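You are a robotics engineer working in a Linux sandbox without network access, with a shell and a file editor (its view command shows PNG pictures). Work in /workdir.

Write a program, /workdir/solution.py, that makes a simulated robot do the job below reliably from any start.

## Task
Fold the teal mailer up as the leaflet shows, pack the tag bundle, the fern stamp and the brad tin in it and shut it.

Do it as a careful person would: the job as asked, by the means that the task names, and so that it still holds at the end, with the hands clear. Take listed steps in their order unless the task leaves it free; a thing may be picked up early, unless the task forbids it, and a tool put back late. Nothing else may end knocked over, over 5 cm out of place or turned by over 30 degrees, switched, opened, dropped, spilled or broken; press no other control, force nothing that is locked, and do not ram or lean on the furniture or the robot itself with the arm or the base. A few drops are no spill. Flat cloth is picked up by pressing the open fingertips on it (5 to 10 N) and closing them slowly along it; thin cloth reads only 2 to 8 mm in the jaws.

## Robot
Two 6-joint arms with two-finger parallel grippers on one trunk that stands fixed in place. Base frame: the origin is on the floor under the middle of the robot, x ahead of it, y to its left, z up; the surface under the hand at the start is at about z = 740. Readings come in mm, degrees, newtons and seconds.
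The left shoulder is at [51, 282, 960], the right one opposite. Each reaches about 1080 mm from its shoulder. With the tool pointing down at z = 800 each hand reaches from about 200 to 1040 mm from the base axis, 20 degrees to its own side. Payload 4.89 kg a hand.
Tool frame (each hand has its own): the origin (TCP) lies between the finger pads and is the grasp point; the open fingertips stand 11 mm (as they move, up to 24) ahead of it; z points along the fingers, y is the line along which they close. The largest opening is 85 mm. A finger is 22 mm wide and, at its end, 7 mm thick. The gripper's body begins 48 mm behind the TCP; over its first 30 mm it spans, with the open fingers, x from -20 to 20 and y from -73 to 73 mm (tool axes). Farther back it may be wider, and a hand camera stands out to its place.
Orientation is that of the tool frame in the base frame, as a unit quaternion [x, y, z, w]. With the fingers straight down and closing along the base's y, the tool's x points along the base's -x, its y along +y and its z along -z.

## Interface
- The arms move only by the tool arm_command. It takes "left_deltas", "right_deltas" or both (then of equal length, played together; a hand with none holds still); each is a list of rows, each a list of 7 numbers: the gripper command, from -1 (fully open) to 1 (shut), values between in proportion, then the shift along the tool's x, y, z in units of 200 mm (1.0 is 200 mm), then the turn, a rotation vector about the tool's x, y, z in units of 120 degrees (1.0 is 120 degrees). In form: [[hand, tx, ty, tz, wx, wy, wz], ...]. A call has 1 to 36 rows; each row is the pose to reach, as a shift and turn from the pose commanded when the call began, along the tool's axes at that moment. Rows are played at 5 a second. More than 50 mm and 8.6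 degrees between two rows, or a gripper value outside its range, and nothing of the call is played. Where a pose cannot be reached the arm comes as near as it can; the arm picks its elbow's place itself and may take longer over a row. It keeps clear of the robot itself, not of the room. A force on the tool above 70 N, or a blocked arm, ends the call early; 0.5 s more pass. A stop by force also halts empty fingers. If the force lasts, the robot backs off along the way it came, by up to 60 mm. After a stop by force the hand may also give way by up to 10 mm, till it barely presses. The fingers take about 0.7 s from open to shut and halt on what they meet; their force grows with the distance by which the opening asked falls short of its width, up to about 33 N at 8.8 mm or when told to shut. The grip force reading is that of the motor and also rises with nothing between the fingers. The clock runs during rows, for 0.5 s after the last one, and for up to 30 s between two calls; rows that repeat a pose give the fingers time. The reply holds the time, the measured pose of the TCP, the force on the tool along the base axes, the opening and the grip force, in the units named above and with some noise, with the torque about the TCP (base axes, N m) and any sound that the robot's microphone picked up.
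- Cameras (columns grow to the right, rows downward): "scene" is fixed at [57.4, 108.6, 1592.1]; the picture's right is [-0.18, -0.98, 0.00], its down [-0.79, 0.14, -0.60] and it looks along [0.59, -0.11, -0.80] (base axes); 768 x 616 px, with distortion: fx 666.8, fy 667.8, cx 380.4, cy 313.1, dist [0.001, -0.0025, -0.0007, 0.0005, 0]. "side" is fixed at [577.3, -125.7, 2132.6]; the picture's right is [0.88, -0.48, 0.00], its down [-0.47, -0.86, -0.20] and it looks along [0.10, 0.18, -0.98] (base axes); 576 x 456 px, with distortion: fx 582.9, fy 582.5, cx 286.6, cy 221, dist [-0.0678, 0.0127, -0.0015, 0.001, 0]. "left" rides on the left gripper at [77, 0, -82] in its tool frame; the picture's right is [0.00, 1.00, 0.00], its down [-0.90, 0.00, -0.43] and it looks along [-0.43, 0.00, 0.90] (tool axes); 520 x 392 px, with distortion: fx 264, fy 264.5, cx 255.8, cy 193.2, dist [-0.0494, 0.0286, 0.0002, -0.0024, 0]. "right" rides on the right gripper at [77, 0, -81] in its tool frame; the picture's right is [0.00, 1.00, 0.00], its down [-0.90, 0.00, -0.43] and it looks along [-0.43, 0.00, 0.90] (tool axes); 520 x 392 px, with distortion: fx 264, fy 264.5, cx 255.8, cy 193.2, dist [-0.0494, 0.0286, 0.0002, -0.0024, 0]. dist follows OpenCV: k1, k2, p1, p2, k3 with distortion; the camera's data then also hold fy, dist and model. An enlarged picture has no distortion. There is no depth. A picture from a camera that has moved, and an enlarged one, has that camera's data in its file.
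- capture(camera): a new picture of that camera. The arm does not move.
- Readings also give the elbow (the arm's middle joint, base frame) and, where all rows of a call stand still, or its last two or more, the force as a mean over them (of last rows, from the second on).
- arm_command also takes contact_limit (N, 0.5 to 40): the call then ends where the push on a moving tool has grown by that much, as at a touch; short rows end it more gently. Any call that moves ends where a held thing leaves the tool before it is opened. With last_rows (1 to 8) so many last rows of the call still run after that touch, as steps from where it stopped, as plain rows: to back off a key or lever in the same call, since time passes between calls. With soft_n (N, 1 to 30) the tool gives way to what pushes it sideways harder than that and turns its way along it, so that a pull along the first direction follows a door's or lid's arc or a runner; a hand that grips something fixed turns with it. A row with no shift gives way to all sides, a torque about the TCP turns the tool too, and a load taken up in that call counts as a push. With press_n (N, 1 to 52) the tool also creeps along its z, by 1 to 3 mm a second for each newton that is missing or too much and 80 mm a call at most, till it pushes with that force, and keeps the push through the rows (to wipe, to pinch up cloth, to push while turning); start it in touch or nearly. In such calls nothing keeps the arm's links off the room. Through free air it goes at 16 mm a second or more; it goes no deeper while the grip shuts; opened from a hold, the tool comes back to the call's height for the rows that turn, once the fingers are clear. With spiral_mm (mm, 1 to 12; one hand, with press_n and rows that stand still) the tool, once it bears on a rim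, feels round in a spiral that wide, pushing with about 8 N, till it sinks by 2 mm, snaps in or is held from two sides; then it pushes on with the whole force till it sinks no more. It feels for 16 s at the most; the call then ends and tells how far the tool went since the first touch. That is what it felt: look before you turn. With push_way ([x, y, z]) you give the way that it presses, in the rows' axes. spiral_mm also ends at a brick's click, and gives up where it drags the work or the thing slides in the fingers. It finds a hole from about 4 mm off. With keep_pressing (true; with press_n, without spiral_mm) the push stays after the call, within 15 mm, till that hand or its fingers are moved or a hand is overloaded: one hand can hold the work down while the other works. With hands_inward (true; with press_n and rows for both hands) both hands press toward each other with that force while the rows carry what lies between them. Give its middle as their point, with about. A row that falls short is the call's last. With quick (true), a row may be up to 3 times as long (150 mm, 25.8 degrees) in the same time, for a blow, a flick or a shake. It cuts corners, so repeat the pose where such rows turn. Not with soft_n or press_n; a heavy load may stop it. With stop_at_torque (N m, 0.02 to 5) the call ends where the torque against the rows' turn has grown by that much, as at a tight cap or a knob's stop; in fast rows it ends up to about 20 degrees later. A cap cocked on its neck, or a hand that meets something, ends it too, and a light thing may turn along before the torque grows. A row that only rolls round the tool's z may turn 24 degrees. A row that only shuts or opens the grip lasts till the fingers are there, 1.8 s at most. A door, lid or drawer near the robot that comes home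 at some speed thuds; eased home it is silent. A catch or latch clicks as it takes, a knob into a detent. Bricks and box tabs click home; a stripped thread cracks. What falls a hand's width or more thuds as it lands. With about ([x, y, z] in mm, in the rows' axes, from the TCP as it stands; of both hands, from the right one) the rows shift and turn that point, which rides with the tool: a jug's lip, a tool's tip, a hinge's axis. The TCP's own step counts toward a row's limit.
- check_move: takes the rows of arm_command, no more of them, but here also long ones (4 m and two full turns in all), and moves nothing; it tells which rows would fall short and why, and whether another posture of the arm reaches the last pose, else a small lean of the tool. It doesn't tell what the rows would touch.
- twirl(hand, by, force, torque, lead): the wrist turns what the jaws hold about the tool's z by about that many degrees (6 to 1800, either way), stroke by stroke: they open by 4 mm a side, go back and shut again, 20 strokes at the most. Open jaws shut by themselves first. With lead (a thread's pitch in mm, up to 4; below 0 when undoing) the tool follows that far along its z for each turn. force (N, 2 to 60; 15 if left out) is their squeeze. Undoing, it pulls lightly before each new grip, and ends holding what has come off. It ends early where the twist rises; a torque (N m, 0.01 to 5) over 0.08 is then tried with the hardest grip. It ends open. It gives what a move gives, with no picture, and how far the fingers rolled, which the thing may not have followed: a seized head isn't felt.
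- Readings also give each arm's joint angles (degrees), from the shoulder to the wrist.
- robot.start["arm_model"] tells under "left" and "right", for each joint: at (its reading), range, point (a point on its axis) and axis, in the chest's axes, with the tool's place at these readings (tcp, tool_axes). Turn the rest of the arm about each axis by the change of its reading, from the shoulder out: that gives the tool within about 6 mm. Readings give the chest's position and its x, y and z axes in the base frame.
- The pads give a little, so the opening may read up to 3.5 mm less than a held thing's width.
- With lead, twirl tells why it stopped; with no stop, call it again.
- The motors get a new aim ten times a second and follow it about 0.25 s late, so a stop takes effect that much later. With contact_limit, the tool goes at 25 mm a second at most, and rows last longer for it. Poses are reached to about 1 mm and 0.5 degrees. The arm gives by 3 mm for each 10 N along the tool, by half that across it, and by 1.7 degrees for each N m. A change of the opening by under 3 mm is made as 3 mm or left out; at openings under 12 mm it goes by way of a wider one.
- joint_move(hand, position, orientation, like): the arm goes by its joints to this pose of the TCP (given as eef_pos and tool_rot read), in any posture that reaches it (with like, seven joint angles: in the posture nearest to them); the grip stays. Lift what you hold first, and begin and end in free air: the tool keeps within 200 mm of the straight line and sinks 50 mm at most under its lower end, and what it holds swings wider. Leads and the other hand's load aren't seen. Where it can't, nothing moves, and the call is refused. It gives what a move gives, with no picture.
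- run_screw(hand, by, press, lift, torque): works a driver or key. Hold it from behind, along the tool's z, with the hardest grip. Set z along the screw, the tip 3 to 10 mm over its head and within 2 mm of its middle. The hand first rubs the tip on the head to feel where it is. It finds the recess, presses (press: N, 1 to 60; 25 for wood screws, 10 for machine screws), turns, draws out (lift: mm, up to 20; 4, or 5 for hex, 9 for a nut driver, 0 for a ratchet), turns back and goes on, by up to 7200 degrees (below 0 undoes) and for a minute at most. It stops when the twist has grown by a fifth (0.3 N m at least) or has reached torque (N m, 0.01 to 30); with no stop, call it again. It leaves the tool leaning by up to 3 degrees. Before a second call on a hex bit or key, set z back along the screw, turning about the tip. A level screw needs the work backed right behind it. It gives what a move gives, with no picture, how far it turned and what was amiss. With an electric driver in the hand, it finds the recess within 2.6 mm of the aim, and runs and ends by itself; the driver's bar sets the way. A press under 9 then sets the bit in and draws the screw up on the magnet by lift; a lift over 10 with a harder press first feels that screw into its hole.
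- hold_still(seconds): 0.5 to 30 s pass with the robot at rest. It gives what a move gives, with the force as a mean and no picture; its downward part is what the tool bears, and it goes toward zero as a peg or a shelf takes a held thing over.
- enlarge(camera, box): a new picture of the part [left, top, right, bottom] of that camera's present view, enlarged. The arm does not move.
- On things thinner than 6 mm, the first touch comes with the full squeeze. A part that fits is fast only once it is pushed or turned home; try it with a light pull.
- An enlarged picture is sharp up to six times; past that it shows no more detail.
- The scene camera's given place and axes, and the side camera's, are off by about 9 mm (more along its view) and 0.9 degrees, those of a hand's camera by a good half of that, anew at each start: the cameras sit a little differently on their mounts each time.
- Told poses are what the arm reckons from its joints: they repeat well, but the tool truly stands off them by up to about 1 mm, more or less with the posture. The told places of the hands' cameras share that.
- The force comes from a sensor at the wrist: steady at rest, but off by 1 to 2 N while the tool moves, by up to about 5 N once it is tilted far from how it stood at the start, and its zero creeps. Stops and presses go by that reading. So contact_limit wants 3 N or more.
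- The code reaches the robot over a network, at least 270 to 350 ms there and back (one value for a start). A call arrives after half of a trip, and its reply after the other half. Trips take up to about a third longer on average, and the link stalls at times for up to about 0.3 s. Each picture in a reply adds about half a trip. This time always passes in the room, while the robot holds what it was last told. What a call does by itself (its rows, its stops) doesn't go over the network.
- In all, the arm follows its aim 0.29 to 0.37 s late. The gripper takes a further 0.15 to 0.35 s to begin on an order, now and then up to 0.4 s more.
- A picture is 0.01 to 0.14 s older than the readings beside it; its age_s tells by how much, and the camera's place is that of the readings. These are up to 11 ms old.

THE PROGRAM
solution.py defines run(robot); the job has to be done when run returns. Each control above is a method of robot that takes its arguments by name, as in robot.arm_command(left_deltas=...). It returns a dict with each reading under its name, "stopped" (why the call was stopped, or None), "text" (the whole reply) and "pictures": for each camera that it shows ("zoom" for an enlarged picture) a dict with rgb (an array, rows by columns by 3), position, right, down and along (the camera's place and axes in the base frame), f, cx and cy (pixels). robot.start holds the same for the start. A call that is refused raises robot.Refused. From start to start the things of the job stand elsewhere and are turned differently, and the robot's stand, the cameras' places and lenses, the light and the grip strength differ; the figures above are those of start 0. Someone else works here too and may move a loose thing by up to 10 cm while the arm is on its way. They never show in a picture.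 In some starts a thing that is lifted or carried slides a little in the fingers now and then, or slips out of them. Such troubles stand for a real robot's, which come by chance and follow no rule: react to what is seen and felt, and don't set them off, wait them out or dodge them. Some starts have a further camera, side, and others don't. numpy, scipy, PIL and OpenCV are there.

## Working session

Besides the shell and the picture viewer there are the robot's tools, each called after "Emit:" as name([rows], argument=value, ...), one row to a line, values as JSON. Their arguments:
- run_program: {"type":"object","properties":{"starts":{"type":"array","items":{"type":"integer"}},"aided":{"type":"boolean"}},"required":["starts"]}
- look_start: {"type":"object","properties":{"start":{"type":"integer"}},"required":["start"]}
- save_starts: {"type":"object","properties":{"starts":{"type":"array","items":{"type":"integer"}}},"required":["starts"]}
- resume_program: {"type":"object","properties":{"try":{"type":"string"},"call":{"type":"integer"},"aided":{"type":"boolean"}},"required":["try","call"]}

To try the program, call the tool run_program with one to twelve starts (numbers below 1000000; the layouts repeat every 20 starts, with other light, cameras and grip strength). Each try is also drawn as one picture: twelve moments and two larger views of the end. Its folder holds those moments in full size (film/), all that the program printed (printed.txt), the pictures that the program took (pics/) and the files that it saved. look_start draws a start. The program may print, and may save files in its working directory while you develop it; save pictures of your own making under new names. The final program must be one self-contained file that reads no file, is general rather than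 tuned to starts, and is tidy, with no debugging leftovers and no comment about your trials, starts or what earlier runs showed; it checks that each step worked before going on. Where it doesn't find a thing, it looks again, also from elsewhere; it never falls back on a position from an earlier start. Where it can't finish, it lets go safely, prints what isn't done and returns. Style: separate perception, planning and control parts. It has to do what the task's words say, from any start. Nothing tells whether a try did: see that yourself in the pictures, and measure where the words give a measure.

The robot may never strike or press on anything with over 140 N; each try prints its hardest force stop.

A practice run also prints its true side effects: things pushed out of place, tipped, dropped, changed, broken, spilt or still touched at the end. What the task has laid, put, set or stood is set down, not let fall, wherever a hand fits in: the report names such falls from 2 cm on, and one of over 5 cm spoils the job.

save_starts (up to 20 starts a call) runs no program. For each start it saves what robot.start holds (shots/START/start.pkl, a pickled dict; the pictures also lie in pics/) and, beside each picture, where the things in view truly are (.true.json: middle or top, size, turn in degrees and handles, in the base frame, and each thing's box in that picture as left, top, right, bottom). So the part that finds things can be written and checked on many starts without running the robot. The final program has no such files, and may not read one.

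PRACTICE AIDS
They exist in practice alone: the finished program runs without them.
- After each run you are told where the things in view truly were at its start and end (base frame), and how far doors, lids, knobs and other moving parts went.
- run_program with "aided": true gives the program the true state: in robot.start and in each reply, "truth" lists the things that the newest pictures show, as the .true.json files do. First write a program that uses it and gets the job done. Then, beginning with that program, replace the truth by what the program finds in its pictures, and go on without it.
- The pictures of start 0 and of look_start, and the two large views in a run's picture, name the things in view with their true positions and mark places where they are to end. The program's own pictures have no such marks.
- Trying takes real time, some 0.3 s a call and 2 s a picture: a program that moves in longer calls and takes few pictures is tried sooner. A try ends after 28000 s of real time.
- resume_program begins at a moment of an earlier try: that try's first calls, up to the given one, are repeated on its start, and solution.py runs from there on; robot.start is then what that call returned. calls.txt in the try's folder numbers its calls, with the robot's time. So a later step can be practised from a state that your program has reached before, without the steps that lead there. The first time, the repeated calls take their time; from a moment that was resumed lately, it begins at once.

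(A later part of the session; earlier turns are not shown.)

View /workdir/tmp/o.png

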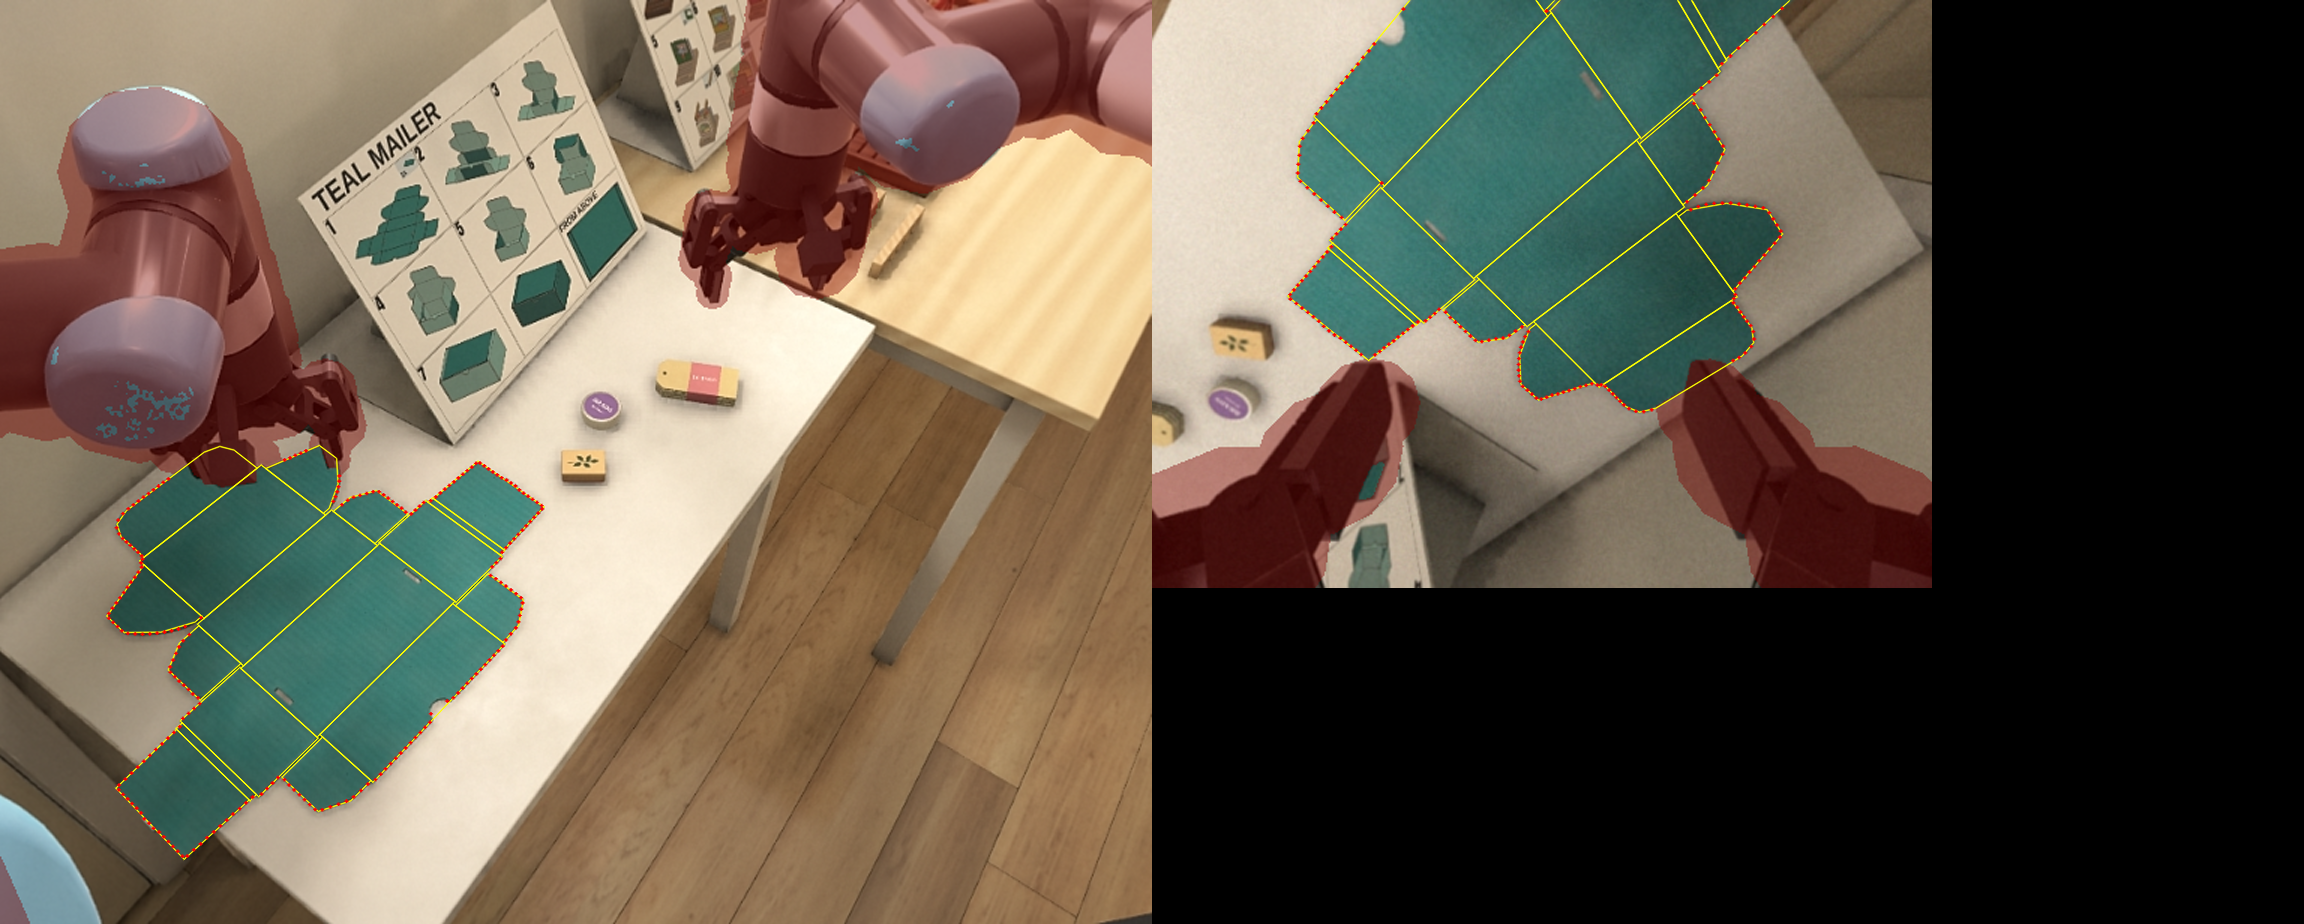

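```bash
cd /workdir; ls; ls dev dev/parts; wc -l dev/*.py dev/parts/*; cat dev/parts/p1_geometry.py
```

```text
dev
pics
runs
shots
solution.py
start0
tmp
dev:
e1.py
e10.py
e11.py
e12.py
e13.py
e14.py
e15.py
e16.py
e17.py
e18.py
e19.py
e2.py
e20.py
e21.py
e22.py
e23.py
e24.py
e25.py
e26.py
e3.py
e4.py
e5.py
e6.py
e7.py
e8.py
e9.py
kin0.py
last.sh
lib0.py
load.py
mk.sh
model0.py
ortho.py
parts
steps0.py
steps1.py
steps2.py
steps3.py

dev/parts:
p1_geometry.py
p2_perception.py
   13 dev/e1.py
   47 dev/e10.py
   77 dev/e11.py
   11 dev/e12.py
    9 dev/e13.py
   17 dev/e14.py
   21 dev/e15.py
   22 dev/e16.py
    9 dev/e17.py
   11 dev/e18.py
   10 dev/e19.py
   15 dev/e2.py
    4 dev/e20.py
    9 dev/e21.py
    7 dev/e22.py
   11 dev/e23.py
   14 dev/e24.py
   11 dev/e25.py
    8 dev/e26.py
   20 dev/e3.py
   31 dev/e4.py
   19 dev/e5.py
   20 dev/e6.py
   30 dev/e7.py
   36 dev/e8.py
   20 dev/e9.py
   39 dev/kin0.py
   92 dev/lib0.py
   44 dev/load.py
   31 dev/model0.py
   12 dev/ortho.py
  160 dev/steps0.py
   85 dev/steps1.py
   25 dev/steps2.py
   54 dev/steps3.py
  329 dev/parts/p1_geometry.py
  217 dev/parts/p2_perception.py
 1590 total
"""Fold a roll-end mailer from its flat blank, pack three things in it and shut it.

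Parts: geometry (the mailer, the robot, the room), perception, planning, control, and the job.
Lengths are in mm, angles in degrees, forces in N.

The mailer's frame has its origin under the middle of the base panel, u to the right, v toward the
lid and z up.  A `side` is -1 for the mailer's left and +1 for its right.
"""
import itertools
from dataclasses import dataclass, field, replace

import cv2
import numpy as np
from scipy import ndimage
from scipy.optimize import least_squares
from scipy.spatial.transform import Rotation

# ======================================================================================
# Geometry
# ======================================================================================

TABLE_Z = 740.0
HANDS = ("left", "right")
SIDES = (-1, 1)
U, V, UP = np.eye(3)


class Trouble(Exception):
    """A step did not go as planned."""


def other(hand):
    return "left" if hand == "right" else "right"


def unit(vector):
    return np.asarray(vector, float) / np.linalg.norm(vector)


def sin(degrees):
    return np.sin(np.radians(degrees))


def cos(degrees):
    return np.cos(np.radians(degrees))


def wrap(degrees):
    return (degrees + 180.0) % 360.0 - 180.0


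def heading(degrees):
    return np.array([cos(degrees), sin(degrees), 0.0])


def turn(axis, degrees):
    """Rotation matrix about a unit axis."""
    x, y, z = axis
    cross = np.array([[0.0, -z, y], [z, 0.0, -x], [-y, x, 0.0]])
    return np.eye(3) + sin(degrees) * cross + (1 - cos(degrees)) * cross @ cross


def leaning(toward, degrees):
    """The upright direction, tipped toward a level direction."""
    return UP * cos(degrees) + np.asarray(toward, float) * sin(degrees)


def outside_by(points, outline):
    """How far 2-D points lie outside a convex outline (below 0 inside)."""
    outline = np.asarray(outline, float)
    along = np.roll(outline, -1, axis=0) - outline
    offset = points[..., None, :] - outline
    share = np.clip((offset * along).sum(-1) / (along * along).sum(-1), 0, 1)
    distance = np.linalg.norm(offset - share[..., None] * along, axis=-1).min(-1)
    hand = offset[..., 0] * along[:, 1] - offset[..., 1] * along[:, 0]
    return np.where((hand > 0).all(-1) | (hand < 0).all(-1), -distance, distance)


def rectangle(left, near, right, far):
    return [(left, near), (right, near), (right, far), (left, far)]


@dataclass(frozen=True)
class Place:
    """A frame that lies on the table."""
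    x: float
    y: float
    yaw: float

    @property
    def axes(self):
        return turn(UP, self.yaw)

    @property
    def origin(self):
        return np.array([self.x, self.y, TABLE_Z])

    def point(self, local):
        return self.origin + np.asarray(local, float) @ self.axes.T

    def vector(self, local):
        return np.asarray(local, float) @ self.axes.T

    def local(self, point):
        return (np.asarray(point, float) - self.origin) @ self.axes

    def shifted(self, dx, dy, dyaw):
        return replace(self, x=self.x + dx, y=self.y + dy, yaw=self.yaw + dyaw)

    def distance(self, place):
        """How far apart two places are, a degree counting as two millimetres."""
        return np.hypot(self.x - place.x, self.y - place.y) + 2 * abs(wrap(self.yaw - place.yaw))


# ---- the mailer ----------------------------------------------------------------------

CARD = 3.0
HALF_DEPTH = 51.5
WALL = 67.0
LID = 99.8
EAR_HINGE = 85.0
EAR = 47.0
SIDE_HINGE = 88.2
WALL_TOP = 6.9
INNER_WALL = 65.3
WING_HINGE = 77.0
LID_HINGE = np.array([0.0, HALF_DEPTH, WALL + CARD / 2])


@dataclass(frozen=True)
class Panel:
    """A stiff part of the blank: the panel it hangs on, its hinge and its outline, all as laid flat."""
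    parent: object
    hinge: tuple
    outward: tuple
    outline: list


def blank_panels():
    def mirrored(outline, su, sv=1):
        return [(su * u, sv * v) for u, v in outline]

    tuck = [(71.5, 218.3), (71.5, 256), (65, 271.5), (49.5, 278)]
    ear = [(85, 55.2), (131.5, 55.2), (131.5, 101), (108, 115.5), (85, 116)]
    wing = [(77, 122), (85, 122), (112, 138), (134, 164), (134, 191), (77, 211)]
    inner = [(162.1, -48.9), (227.4, -46), (227.4, 46), (162.1, 48.9)]
    panels = {
        "base": Panel(None, (0, 0), (0, 1), rectangle(-88.2, -51.5, 88.2, 51.5)),
        "front": Panel("base", (0, -51.5), (0, -1), rectangle(-85, -118.4, 85, -51.5)),
        "back": Panel("base", (0, 51.5), (0, 1), rectangle(-85, 51.5, 85, 118.5)),
        "lid": Panel("back", (0, 118.5), (0, 1), rectangle(-77, 118.5, 77, 218.3)),
        "tuck": Panel("lid", (0, 218.3), (0, 1), tuck + mirrored(tuck[::-1], -1)),
    }
    for s in SIDES:
        out = (s, 0)
        panels["front ear", s] = Panel("front", (s * 85, 0), out, mirrored(ear, s, -1))
        panels["back ear", s] = Panel("back", (s * 85, 0), out, mirrored(ear, s))
        panels["wing", s] = Panel("lid", (s * 77, 0), out, mirrored(wing, s))
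        panels["outer", s] = Panel("base", (s * 88.2, 0), out, mirrored(rectangle(88.2, -52.9, 155.2, 52.9), s))
        panels["top", s] = Panel(("outer", s), (s * 155.2, 0), out, mirrored(rectangle(155.2, -50, 162.1, 50), s))
        panels["inner", s] = Panel(("top", s), (s * 162.1, 0), out, mirrored(inner, s))
    return panels


PANELS = blank_panels()
OUTLINES = {name: np.column_stack([p.outline, np.zeros(len(p.outline))]) for name, p in PANELS.items()}


@dataclass(frozen=True)
class Mailer(Place):
    """Where the mailer lies and how far its hinges are folded (0 where not named)."""
    angles: dict = field(default_factory=dict)

    def angle(self, name):
        return self.angles.get(name, 0.0)

    def folded(self, angles):
        return replace(self, angles={**self.angles, **angles})

    def frames(self):
        """For each panel the rotation and shift that take its flat mid-plane to the base frame."""
        frames = {}
        for name, panel in PANELS.items():
            rotation, shift = frames.get(panel.parent) or (self.axes, self.origin + UP * CARD / 2)
            if self.angle(name):
                fold = turn((panel.outward[1], -panel.outward[0], 0.0), self.angle(name))
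                hinge = np.array([*panel.hinge, 0.0])
                rotation, shift = rotation @ fold, shift + rotation @ (hinge - fold @ hinge)
            frames[name] = rotation, shift
        return frames

    def corners(self):
        return {name: OUTLINES[name] @ rotation.T + shift for name, (rotation, shift) in self.frames().items()}


# ---- the robot -----------------------------------------------------------------------

OPEN = 85.0
SHOULDER = np.array([60.0, -420.0, 960.0])
UPPER_ARM, FOREARM, WRIST_OFFSET, WRIST_DROP, TOOL_LENGTH = 425.0, 392.0, 134.0, 100.0, 242.0
JOINT_LOW = np.array([-170.0, -95, 2, -66, 0, -175])
JOINT_HIGH = np.array([170.0, 112, 164, 273, 170, 175])
MIRROR = np.array([1.0, -1.0, 1.0])
HAND_CAMERA = np.array([77.0, 0.0, -82.0])


def finger_reach(opening):
    """How far the fingertips stand ahead of the TCP."""
    return 24.0 - (57.2 - np.sqrt(57.2 ** 2 - ((opening - 10.0) / 2) ** 2)) * 13 / 14


@dataclass(frozen=True, eq=False)
class Pose:
    """A tool pose in the base frame, with the opening of the fingers."""
    position: np.ndarray
    axes: np.ndarray
    opening: float

    def moved(self, shift):
        return replace(self, position=self.position + shift)

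    def drawn_back(self, distance):
        return self.moved(-distance * self.axes[:, 2])

    def opened(self, opening):
        return replace(self, opening=opening)

    def tips(self):
        return self.position + self.axes[:, 2] * finger_reach(self.opening)

    def toward(self, goal, share):
        spin = Rotation.from_matrix(self.axes.T @ goal.axes).as_rotvec()
        return Pose(self.position + (goal.position - self.position) * share,
                    self.axes @ Rotation.from_rotvec(spin * share).as_matrix(), goal.opening)

    def angle_to(self, goal):
        return np.degrees(np.arccos(np.clip((np.trace(self.axes.T @ goal.axes) - 1) / 2, -1, 1)))


def tool_at(place, tips, back, across, opening, flip=1, finger=0):
    """The pose whose fingertips lie at `tips`, given like the directions in the frame `place`.

    The hand stands off along `back` and closes along `across`; flip = -1 turns it half round.
    With finger = +1 or -1 the pad on that side of `across` is put there, not the middle of the two.
    """
    z = -unit(back)
    y = unit(across - z * (z @ across))
    position = np.asarray(tips, float) - finger * opening / 2 * y - finger_reach(opening) * z
    y = y * flip
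    x = np.array([y[1] * z[2] - y[2] * z[1], y[2] * z[0] - y[0] * z[2], y[0] * z[1] - y[1] * z[0]])
    return Pose(place.point(position), place.axes @ np.column_stack([x, y, z]), opening)


def dot(a, b):
    return (a * b).sum(-1)


def arm_plane(swing):
    """The level directions along and across the plane that the arm bends in."""
    zero = np.zeros_like(swing)
    return np.stack([cos(swing), sin(swing), zero], -1), np.stack([-sin(swing), cos(swing), zero], -1)


def inverse_kinematics(hand, poses):
    """Joint angles with the elbow up, one row a pose; NaN where it is out of reach."""
    mirror = MIRROR if hand == "left" else np.ones(3)
    position = np.array([p.position for p in poses]) * mirror
    x, z = (np.array([p.axes[:, k] for p in poses]) * mirror for k in (0, 2))
    wrist = position - TOOL_LENGTH * z - SHOULDER
    with np.errstate(invalid="ignore"):
        swing = np.degrees(np.arctan2(wrist[:, 1], wrist[:, 0])
                           - np.arcsin(WRIST_OFFSET / np.hypot(wrist[:, 0], wrist[:, 1])))
        along, across = arm_plane(swing)
        pitch = np.arctan2(-dot(z, along), -z[:, 2])
        drop = along * np.cos(pitch)[:, None] - UP * np.sin(pitch)[:, None]
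        out, up = dot(wrist - WRIST_DROP * drop, along), (wrist - WRIST_DROP * drop)[:, 2]
        elbow = np.arccos((out ** 2 + up ** 2 - UPPER_ARM ** 2 - FOREARM ** 2) / (2 * UPPER_ARM * FOREARM))
        lift = np.arctan2(out, up) - np.arctan2(FOREARM * np.sin(elbow), UPPER_ARM + FOREARM * np.cos(elbow))
        tilt = np.arccos(np.clip(dot(z, across), -1, 1))
    roll = np.arctan2(dot(np.cross(-drop, x), z), dot(-drop, x))
    return np.column_stack([swing, np.degrees(np.column_stack([lift, elbow, lift + elbow - pitch, tilt, roll]))])


def forward_kinematics(hand, joints):
    """Tool positions and axes, and balls (x, y, z, radius) that cover the arm, one set a row of joints."""
    along, across = arm_plane(joints[:, 0])
    lift, bend, wrist_bend, tilt, roll = (joints[:, k, None] for k in range(1, 6))
    elbow = SHOULDER + UPPER_ARM * (sin(lift) * along + cos(lift) * UP)
    wrist1 = elbow + FOREARM * (sin(lift + bend) * along + cos(lift + bend) * UP)
    pitch = lift + bend - wrist_bend
    drop = along * cos(pitch) - UP * sin(pitch)
    z = across * cos(tilt) - (UP * cos(pitch) + along * sin(pitch)) * sin(tilt)
    x = -drop * cos(roll) - np.cross(z, drop) * sin(roll)
    wrist2 = wrist1 + WRIST_OFFSET * across
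    wrist3 = wrist2 + WRIST_DROP * drop
    links = [(SHOULDER + 138 * across, elbow + 138 * across, 58, 6), (elbow + 150 * across, elbow, 58, 3),
             (elbow + 7 * across, wrist1 + 7 * across, 42, 8), (wrist1 - 15 * across, wrist2, 42, 4),
             (wrist2 - 20 * drop, wrist3, 42, 4), (wrist3 - 20 * z, wrist3 + 100 * z, 42, 4)]
    mirror = MIRROR if hand == "left" else np.ones(3)
    centres = np.concatenate([np.linspace(a, b, n, axis=1) for a, b, _, n in links], 1) * mirror
    radii = np.broadcast_to(np.concatenate([np.full(n, r) for _, _, r, n in links]), centres.shape[:2])
    x, z = x * mirror, z * mirror
    return (wrist3 * mirror + TOOL_LENGTH * z, np.stack([x, np.cross(z, x), z], -1),
            np.concatenate([centres, radii[..., None]], -1))


FINGER_BALLS = 12


def hand_balls(opening):
    """Balls in the tool frame that cover the hand; the last FINGER_BALLS cover the fingers and their links."""
    tip, half, spread = finger_reach(opening), opening / 2, opening / OPEN
    balls = [(0, 0, -120, 40), (78, 0, -97, 25), (52, 0, -114, 13), (-38, 0, -104, 20)]
    for s in SIDES:
        balls += [(0, s * (half + 4), tip - 9, 10), (0, s * (half + 6), tip - 26, 12),
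                  (0, s * (half + 17), tip - 48, 15), (0, s * (38 + 20 * spread), -45 - 10 * spread, 16),
                  (0, s * (48 + 9 * spread), -65 - 12 * spread, 17), (0, s * 20, -75, 24)]
    return np.array(balls, float)


def body_balls(hand, joints, openings):
    """Balls that cover arm and hand, one set a row of joints."""
    position, axes, arm = forward_kinematics(hand, joints)
    shapes = {opening: hand_balls(opening) for opening in set(openings)}
    balls = np.array([shapes[opening] for opening in openings])
    balls[..., :3] = balls[..., :3] @ axes.transpose(0, 2, 1) + position[:, None]
    return np.concatenate([arm, balls], 1)
```

```bash
cd /workdir; cat dev/parts/p2_perception.py; cat dev/load.py; cat dev/mk.sh dev/last.sh
```

```text
# ======================================================================================
# Perception
# ======================================================================================

class View:
    """An undistorted picture, what is teal in it, and where the robot may hide something."""

    def __init__(self, camera, picture, robot_balls, mounts):
        self.camera = camera
        self.focal = np.array([picture["f"], picture.get("fy", picture["f"])], float)
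        self.middle = np.array([picture["cx"], picture["cy"]], float)
        lens = np.array([[self.focal[0], 0, self.middle[0]], [0, self.focal[1], self.middle[1]], [0, 0, 1]])
        self.height, self.width = picture["rgb"].shape[:2]
        maps = cv2.initUndistortRectifyMap(lens, np.array(picture.get("dist", np.zeros(5)), float), None, lens,
                                           (self.width, self.height), cv2.CV_32FC1)
        self.rgb = cv2.remap(np.ascontiguousarray(picture["rgb"]), *maps, cv2.INTER_LINEAR,
                             borderMode=cv2.BORDER_REPLICATE).astype(np.float32)
        self.told_position = np.array(picture["position"], float)
        self.told_axes = np.array([picture["right"], picture["down"], picture["along"]], float)
        self.mount(mounts.get(camera, np.zeros(6)))
        red, green, blue = cv2.split(cv2.GaussianBlur(self.rgb, (0, 0), 0.8))
        self.greenness = green - red
        self.teal = (green > 1.3 * red + 4) & (blue < 1.15 * green) & (blue > 0.65 * green)
        self.hidden = self.cover(robot_balls) & ~self.teal

    def mount(self, error):
        """Correct the camera's told place by a turn and a shift in its own frame."""
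        self.axes = Rotation.from_rotvec(np.radians(error[:3])).as_matrix() @ self.told_axes
        self.position = self.told_position + error[3:] @ self.told_axes

    def project(self, points):
        seen = (points - self.position) @ self.axes.T
        return seen[..., :2] / np.maximum(seen[..., 2:], 5.0) * self.focal + self.middle

    def back_project(self, pixels, z):
        """The points at height z that pixels show."""
        flat = (np.asarray(pixels, float) - self.middle) / self.focal
        rays = np.concatenate([flat, np.ones_like(flat[..., :1])], -1) @ self.axes
        return self.position + rays * (z - self.position[2]) / np.minimum(rays[..., 2:], -1e-3)

    def shows(self, pixels, border=0):
        return ((pixels >= border) & (pixels <= np.array([self.width, self.height]) - 1 - border)).all(-1)

    def sample(self, image, pixels, order=0):
        return ndimage.map_coordinates(image, [pixels[..., 1], pixels[..., 0]], order=order, mode="nearest")

    def fill(self, polygons):
        mask = np.zeros((self.height, self.width), np.uint8)
        for polygon in polygons:
            corners = np.clip(self.project(polygon), -2e4, 2e4) * 16
            cv2.fillConvexPoly(mask, cv2.convexHull(corners.astype(np.int32)), 1, shift=4)
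        return mask > 0

    def cover(self, balls):
        """The part of the picture that balls cover, with a margin."""
        ring = np.array([heading(a)[:2] for a in range(0, 360, 30)])
        discs = []
        for *centre, radius in balls:
            sight = centre - self.position
            if sight @ self.axes[2] > 0.5 * radius and np.linalg.norm(sight) > 1.5 * radius:
                right = unit(np.cross(self.axes[1], sight))
                discs.append(centre + (1.15 * radius + 2) * ring @ np.array([right, np.cross(unit(sight), right)]))
        return self.fill(discs)

    def top_view(self, image, grid):
        """An image of this view resampled at a grid of points, and where the view shows them."""
        pixels = self.project(grid).astype(np.float32)
        resampled = cv2.remap(image, pixels[..., 0], pixels[..., 1], cv2.INTER_LINEAR)
        return resampled, self.shows(pixels, 2) & ~self.sample(self.hidden, pixels)


def level_grid(place, half_size, step, height):
    """A square grid about a place; columns run along its x and rows along its y."""
    ticks = np.arange(-half_size, half_size + step / 2, step)
    x, y = np.meshgrid(ticks, ticks)
    return place.point(np.stack([x, y, np.full_like(x, height, dtype=float)], -1))


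# ---- the mailer ----------------------------------------------------------------------

def edge_samples(outline, spacing=6.0):
    """Points along an outline, and its direction there."""
    points, directions = [], []
    for a, b in zip(outline, np.roll(outline, -1, axis=0)):
        count = int(np.linalg.norm(b - a) / spacing)
        points += [a + (b - a) * (k + 0.5) / count for k in range(count)]
        directions += [unit(b - a)] * count
    return np.array(points), np.array(directions)


def area_samples(outline, spacing=22.0):
    low, high = outline.min(0), outline.max(0)
    counts = np.round((high - low)[:2] / spacing).astype(int)
    points = [low + (high - low) * ((i + 0.5) / counts[0], (j + 0.5) / counts[1], 0)
              for i in range(counts[0]) for j in range(counts[1])]
    points = np.reshape(points, (-1, 3))
    return points[outside_by(points[:, :2], outline[:, :2]) < 0]


EDGE_SAMPLES = {name: edge_samples(outline) for name, outline in OUTLINES.items()}
AREA_SAMPLES = {name: area_samples(outline) for name, outline in OUTLINES.items()}


def near_faces(view, frames):
    """For each panel the offset from its mid-plane to the face that the camera sees."""
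    return {name: UP * CARD / 2 * np.sign((view.position - shift) @ rotation[:, 2])
            for name, (rotation, shift) in frames.items()}


def silhouette(view, frames):
    faces = near_faces(view, frames)
    return view.fill((OUTLINES[name] + faces[name]) @ rotation.T + shift
                     for name, (rotation, shift) in frames.items())


def overlap(views, mailer):
    """How well the model's silhouette agrees with the teal around it: 1 if wholly, 0 if not at all."""
    frames = mailer.frames()
    both = either = 0
    for view in views:
        model = silhouette(view, frames)
        around = cv2.dilate(model.view(np.uint8), np.ones((15, 15), np.uint8)) > 0
        both += (model & view.teal).sum()
        either += ((model | view.teal) & around & ~view.hidden).sum()
    return both / max(either, 1)


def search_mailer(views, mailer, half_size, half_turn):
    """The place within a window at which most of the model falls on teal."""
    shape = mailer.local(np.vstack([AREA_SAMPLES[name] @ rotation.T + shift
                                    for name, (rotation, shift) in mailer.frames().items()]))
    shape = shape[::max(1, len(shape) // 120)]
    evidence = [np.where(view.teal, 1.0, np.where(view.hidden, 0.0, -1.0)).astype(np.float32) for view in views]
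    for step, turn_step in ((16.0, 6.0), (4.0, 1.5)):
        centres = level_grid(Place(mailer.x, mailer.y, 0), half_size, step, 0).reshape(-1, 3)
        best = -np.inf
        for yaw in mailer.yaw + np.arange(-half_turn, half_turn + 0.1, turn_step):
            points = centres[:, None] + shape @ turn(UP, yaw).T
            score = 0
            for view, image in zip(views, evidence):
                pixels = view.project(points).astype(np.float32)
                score = score + cv2.remap(image, pixels[..., 0], pixels[..., 1], cv2.INTER_LINEAR).sum(1)
            if score.max() > best:
                best, found = score.max(), (*centres[score.argmax(), :2], wrap(yaw))
        mailer = replace(mailer, x=found[0], y=found[1], yaw=found[2])
        half_size, half_turn = 1.5 * step, turn_step
    return mailer


def match_edges(view, mailer, reach):
    """Pair points on the model's silhouette with the nearest teal boundary within `reach` pixels."""
    frames = mailer.frames()
    faces = near_faces(view, frames)
    mask = silhouette(view, frames)
    offsets = np.arange(-reach - 3.0, reach + 3.1, 0.5)
    matches = []
    for name, (rotation, shift) in frames.items():
        local, directions = EDGE_SAMPLES[name]
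        local = local + faces[name]
        pixels = view.project(local @ rotation.T + shift)
        tangents = view.project((local + directions) @ rotation.T + shift) - pixels
        normals = tangents[:, ::-1] * (1, -1) / np.maximum(np.linalg.norm(tangents, axis=1), 1e-6)[:, None]
        ahead, behind = (np.array([view.sample(mask, pixels + s * k * normals) for k in (2, 3, 5)]) for s in SIDES[::-1])
        normals = np.where(ahead[0, :, None], -normals, normals)
        on_rim = (ahead[:2].all(0) & ~behind.any(0)) | (behind[:2].all(0) & ~ahead.any(0))
        lines = pixels[:, None] + offsets[:, None] * normals[:, None]
        profile = view.sample(view.greenness, lines, order=1)
        teal = view.sample(view.teal, lines)
        drop = (profile[:, :-12] - profile[:, 12:]) * (teal[:, :-12] & ~teal[:, 12:])
        slope = (profile[:, 4:-8] - profile[:, 8:-4]) * (drop > 10) * np.exp(-(offsets[6:-6] / (2 * reach)) ** 2)
        window = slope.argmax(1)[:, None] + np.arange(13)
        step = np.take_along_axis(profile, window, 1)
        share = np.clip((step - step[:, -1:]) / np.maximum(step[:, :1] - step[:, -1:], 1), 0, 1)
        found = offsets[window[:, 0]] + 0.5 * (share.sum(1) - 0.5)
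        unseen = np.take_along_axis(view.sample(view.hidden, lines), window, 1).any(1)
        good = on_rim & (slope.max(1) > 3) & ~unseen & view.shows(pixels + found[:, None] * normals, 4)
        if good.any():
            matches.append((name, local[good], normals[good], dot(pixels, normals)[good] + found[good]))
    return matches


def fit_mailer(views, mailer, hinges=(), mounts=None, cameras=(), reaches=(10, 5, 3)):
    """Fit the model's silhouette to the pictures.

    The mailer's place is free, and so are the given hinges and the mounts of the given cameras.
    Returns the mailer and the count of edge points that agree with it.
    """
    mount_spread = np.array([0.6, 0.6, 0.6, 6.0, 6.0, 6.0])
    first = 3 + len(hinges)
    values = np.concatenate([[mailer.x, mailer.y, mailer.yaw], [mailer.angle(name) for name in hinges],
                             *(mounts.get(camera, np.zeros(6)) for camera in cameras)])
    prior = np.concatenate([values[:first], np.zeros(6 * len(cameras))])
    spread = np.concatenate([[20.0, 20.0, 10.0], np.full(len(hinges), 5.0), np.tile(mount_spread, len(cameras))])

    def model(values):
        for camera, error in zip(cameras, values[first:].reshape(-1, 6)):
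            mounts[camera] = error.copy()
        for view in views:
            if view.camera in cameras:
                view.mount(mounts[view.camera])
        return Mailer(*values[:3], {**mailer.angles, **dict(zip(hinges, values[3:first]))})

    def misfit(values, matches):
        frames = model(values).frames()
        parts = [dot(view.project(local @ frames[name][0].T + frames[name][1]), normals) - found
                 for view, found_here in zip(views, matches) for name, local, normals, found in found_here]
        return np.concatenate(parts + [(values - prior) / spread])

    for reach in reaches:
        mailer = model(values)
        matches = [match_edges(view, mailer, reach) for view in views]
        values = least_squares(misfit, values, args=(matches,), loss="cauchy", f_scale=reach / 4,
                               x_scale=spread, max_nfev=10).x
    agreeing = (np.abs(misfit(values, matches)[:-len(values)]) < 1.0).sum()
    return model(values), agreeing


import glob,pickle,json,time,sys,os
for f in sorted(glob.glob('/workdir/dev/parts/p*.py')): exec(compile(open(f).read(),f,'exec'))
np.set_printoptions(precision=2,suppress=True,linewidth=200)
def start(n): return pickle.load(open(f'/workdir/shots/{n}/start.pkl','rb'))
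def truth(n):
    T={}
    for c in ('left','right','side','scene'):
        f=f'/workdir/shots/{n}/pics/000_{c}.true.json'
        if os.path.exists(f): T.update({x['name']:x for x in json.load(open(f))['things']})
    return T
def balls_of(r):
    return np.vstack([body_balls(h,np.delete(np.array([r[h+'_joint angles']],float),2,1),[min(85,r[h+'_opening'])])[0] for h in HANDS])
def truemailer(T):
    A=[];B=[]
    ref={'teal mailer':(0,0),'teal mailer front wall':(0,-51.5),'teal mailer back wall':(0,51.5),'teal mailer left outer wall':(-88.2,0),'teal mailer right outer wall':(88.2,0)}
    flat=all(abs(t.get('now',0))<1 for t in T.values())
    if flat: ref.update({'teal mailer lid':(0,118.5),'teal mailer tuck flap':(0,218.3),'teal mailer left inner wall':(-162.1,0),'teal mailer right inner wall':(162.1,0),'teal mailer left wall top':(-155.2,0),'teal mailer right wall top':(155.2,0)})
    for k,p in ref.items():
        if k in T: A.append(p); B.append(T[k].get('pivot',T[k]['centre'])[:2])
    A=np.array(A,float);B=np.array(B,float)
    ax=[np.degrees(np.arctan2(T[k]['axis'][1],T[k]['axis'][0]))+d for k,d in (('teal mailer back wall',0),('teal mailer front wall',180),('teal mailer left outer wall',-90),('teal mailer right outer wall',90)) if k in T]
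    if 'teal mailer' in T: ax.append(T['teal mailer']['yaw'])
    yaw=ax[0]+np.mean([wrap(a-ax[0]) for a in ax])
    if len(A)>3:
        a=A-A.mean(0);b=B-B.mean(0); y2=np.degrees(np.arctan2((a[:,0]*b[:,1]-a[:,1]*b[:,0]).sum(),(a*b).sum())); yaw+=wrap(y2-yaw)*(0.9 if flat else 0.6)
    c=(B-A@turn(UP,yaw)[:2,:2].T).mean(0)
    N={'front wall':'front','back wall':'back','lid':'lid','tuck flap':'tuck'}
    for s,n in ((-1,'left'),(1,'right')): N.update({n+' front ear':('front ear',s),n+' back ear':('back ear',s),n+' lid wing':('wing',s),n+' outer wall':('outer',s),n+' wall top':('top',s),n+' inner wall':('inner',s)})
    return Mailer(c[0],c[1],yaw,{v:T['teal mailer '+k]['now'] for k,v in N.items() if 'teal mailer '+k in T})
def overlay(view,mailer,scale=2,matches=None):
    im=cv2.resize(np.clip(view.rgb*np.where(view.hidden,.6,1)[...,None]+view.hidden[...,None]*np.array([50,0,0]),0,255).astype(np.uint8),None,fx=scale,fy=scale,interpolation=cv2.INTER_CUBIC)
    fr=mailer.frames(); fc=near_faces(view,fr)
    for n,(R,s) in fr.items():
        p=(np.clip(view.project((OUTLINES[n]+fc[n])@R.T+s),-1e4,1e4)+.5)*scale-.5
        cv2.polylines(im,[(p*16).astype(np.int32)],True,(255,255,0),1,cv2.LINE_AA,4)
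    for n,l,nr,f in matches or []:
        p=view.project(l@fr[n][0].T+fr[n][1]); p=p+(f-dot(p,nr))[:,None]*nr
        for q in (p+.5)*scale-.5: cv2.circle(im,(int(q[0]*16),int(q[1]*16)),20,(255,0,0),-1,cv2.LINE_AA,4)
    return im
def show(ims,name='o',cols=2):
    h=max(i.shape[0] for i in ims); w=max(i.shape[1] for i in ims)
    ims=[cv2.copyMakeBorder(i,0,h-i.shape[0],0,w-i.shape[1],cv2.BORDER_CONSTANT) for i in ims]
    while len(ims)%cols: ims.append(ims[0]*0)
    cv2.imwrite(f'/workdir/tmp/{name}.png',np.vstack([np.hstack(ims[i:i+cols]) for i in range(0,len(ims),cols)])[...,::-1])
#!/bin/bash
cd /workdir/dev; cat "$@" > ../solution.py
#!/bin/bash
cd /workdir; R=$(ls -d runs/* | tail -1); echo $R; cat $R/log.txt; tail -8 $R/printed.txt
```

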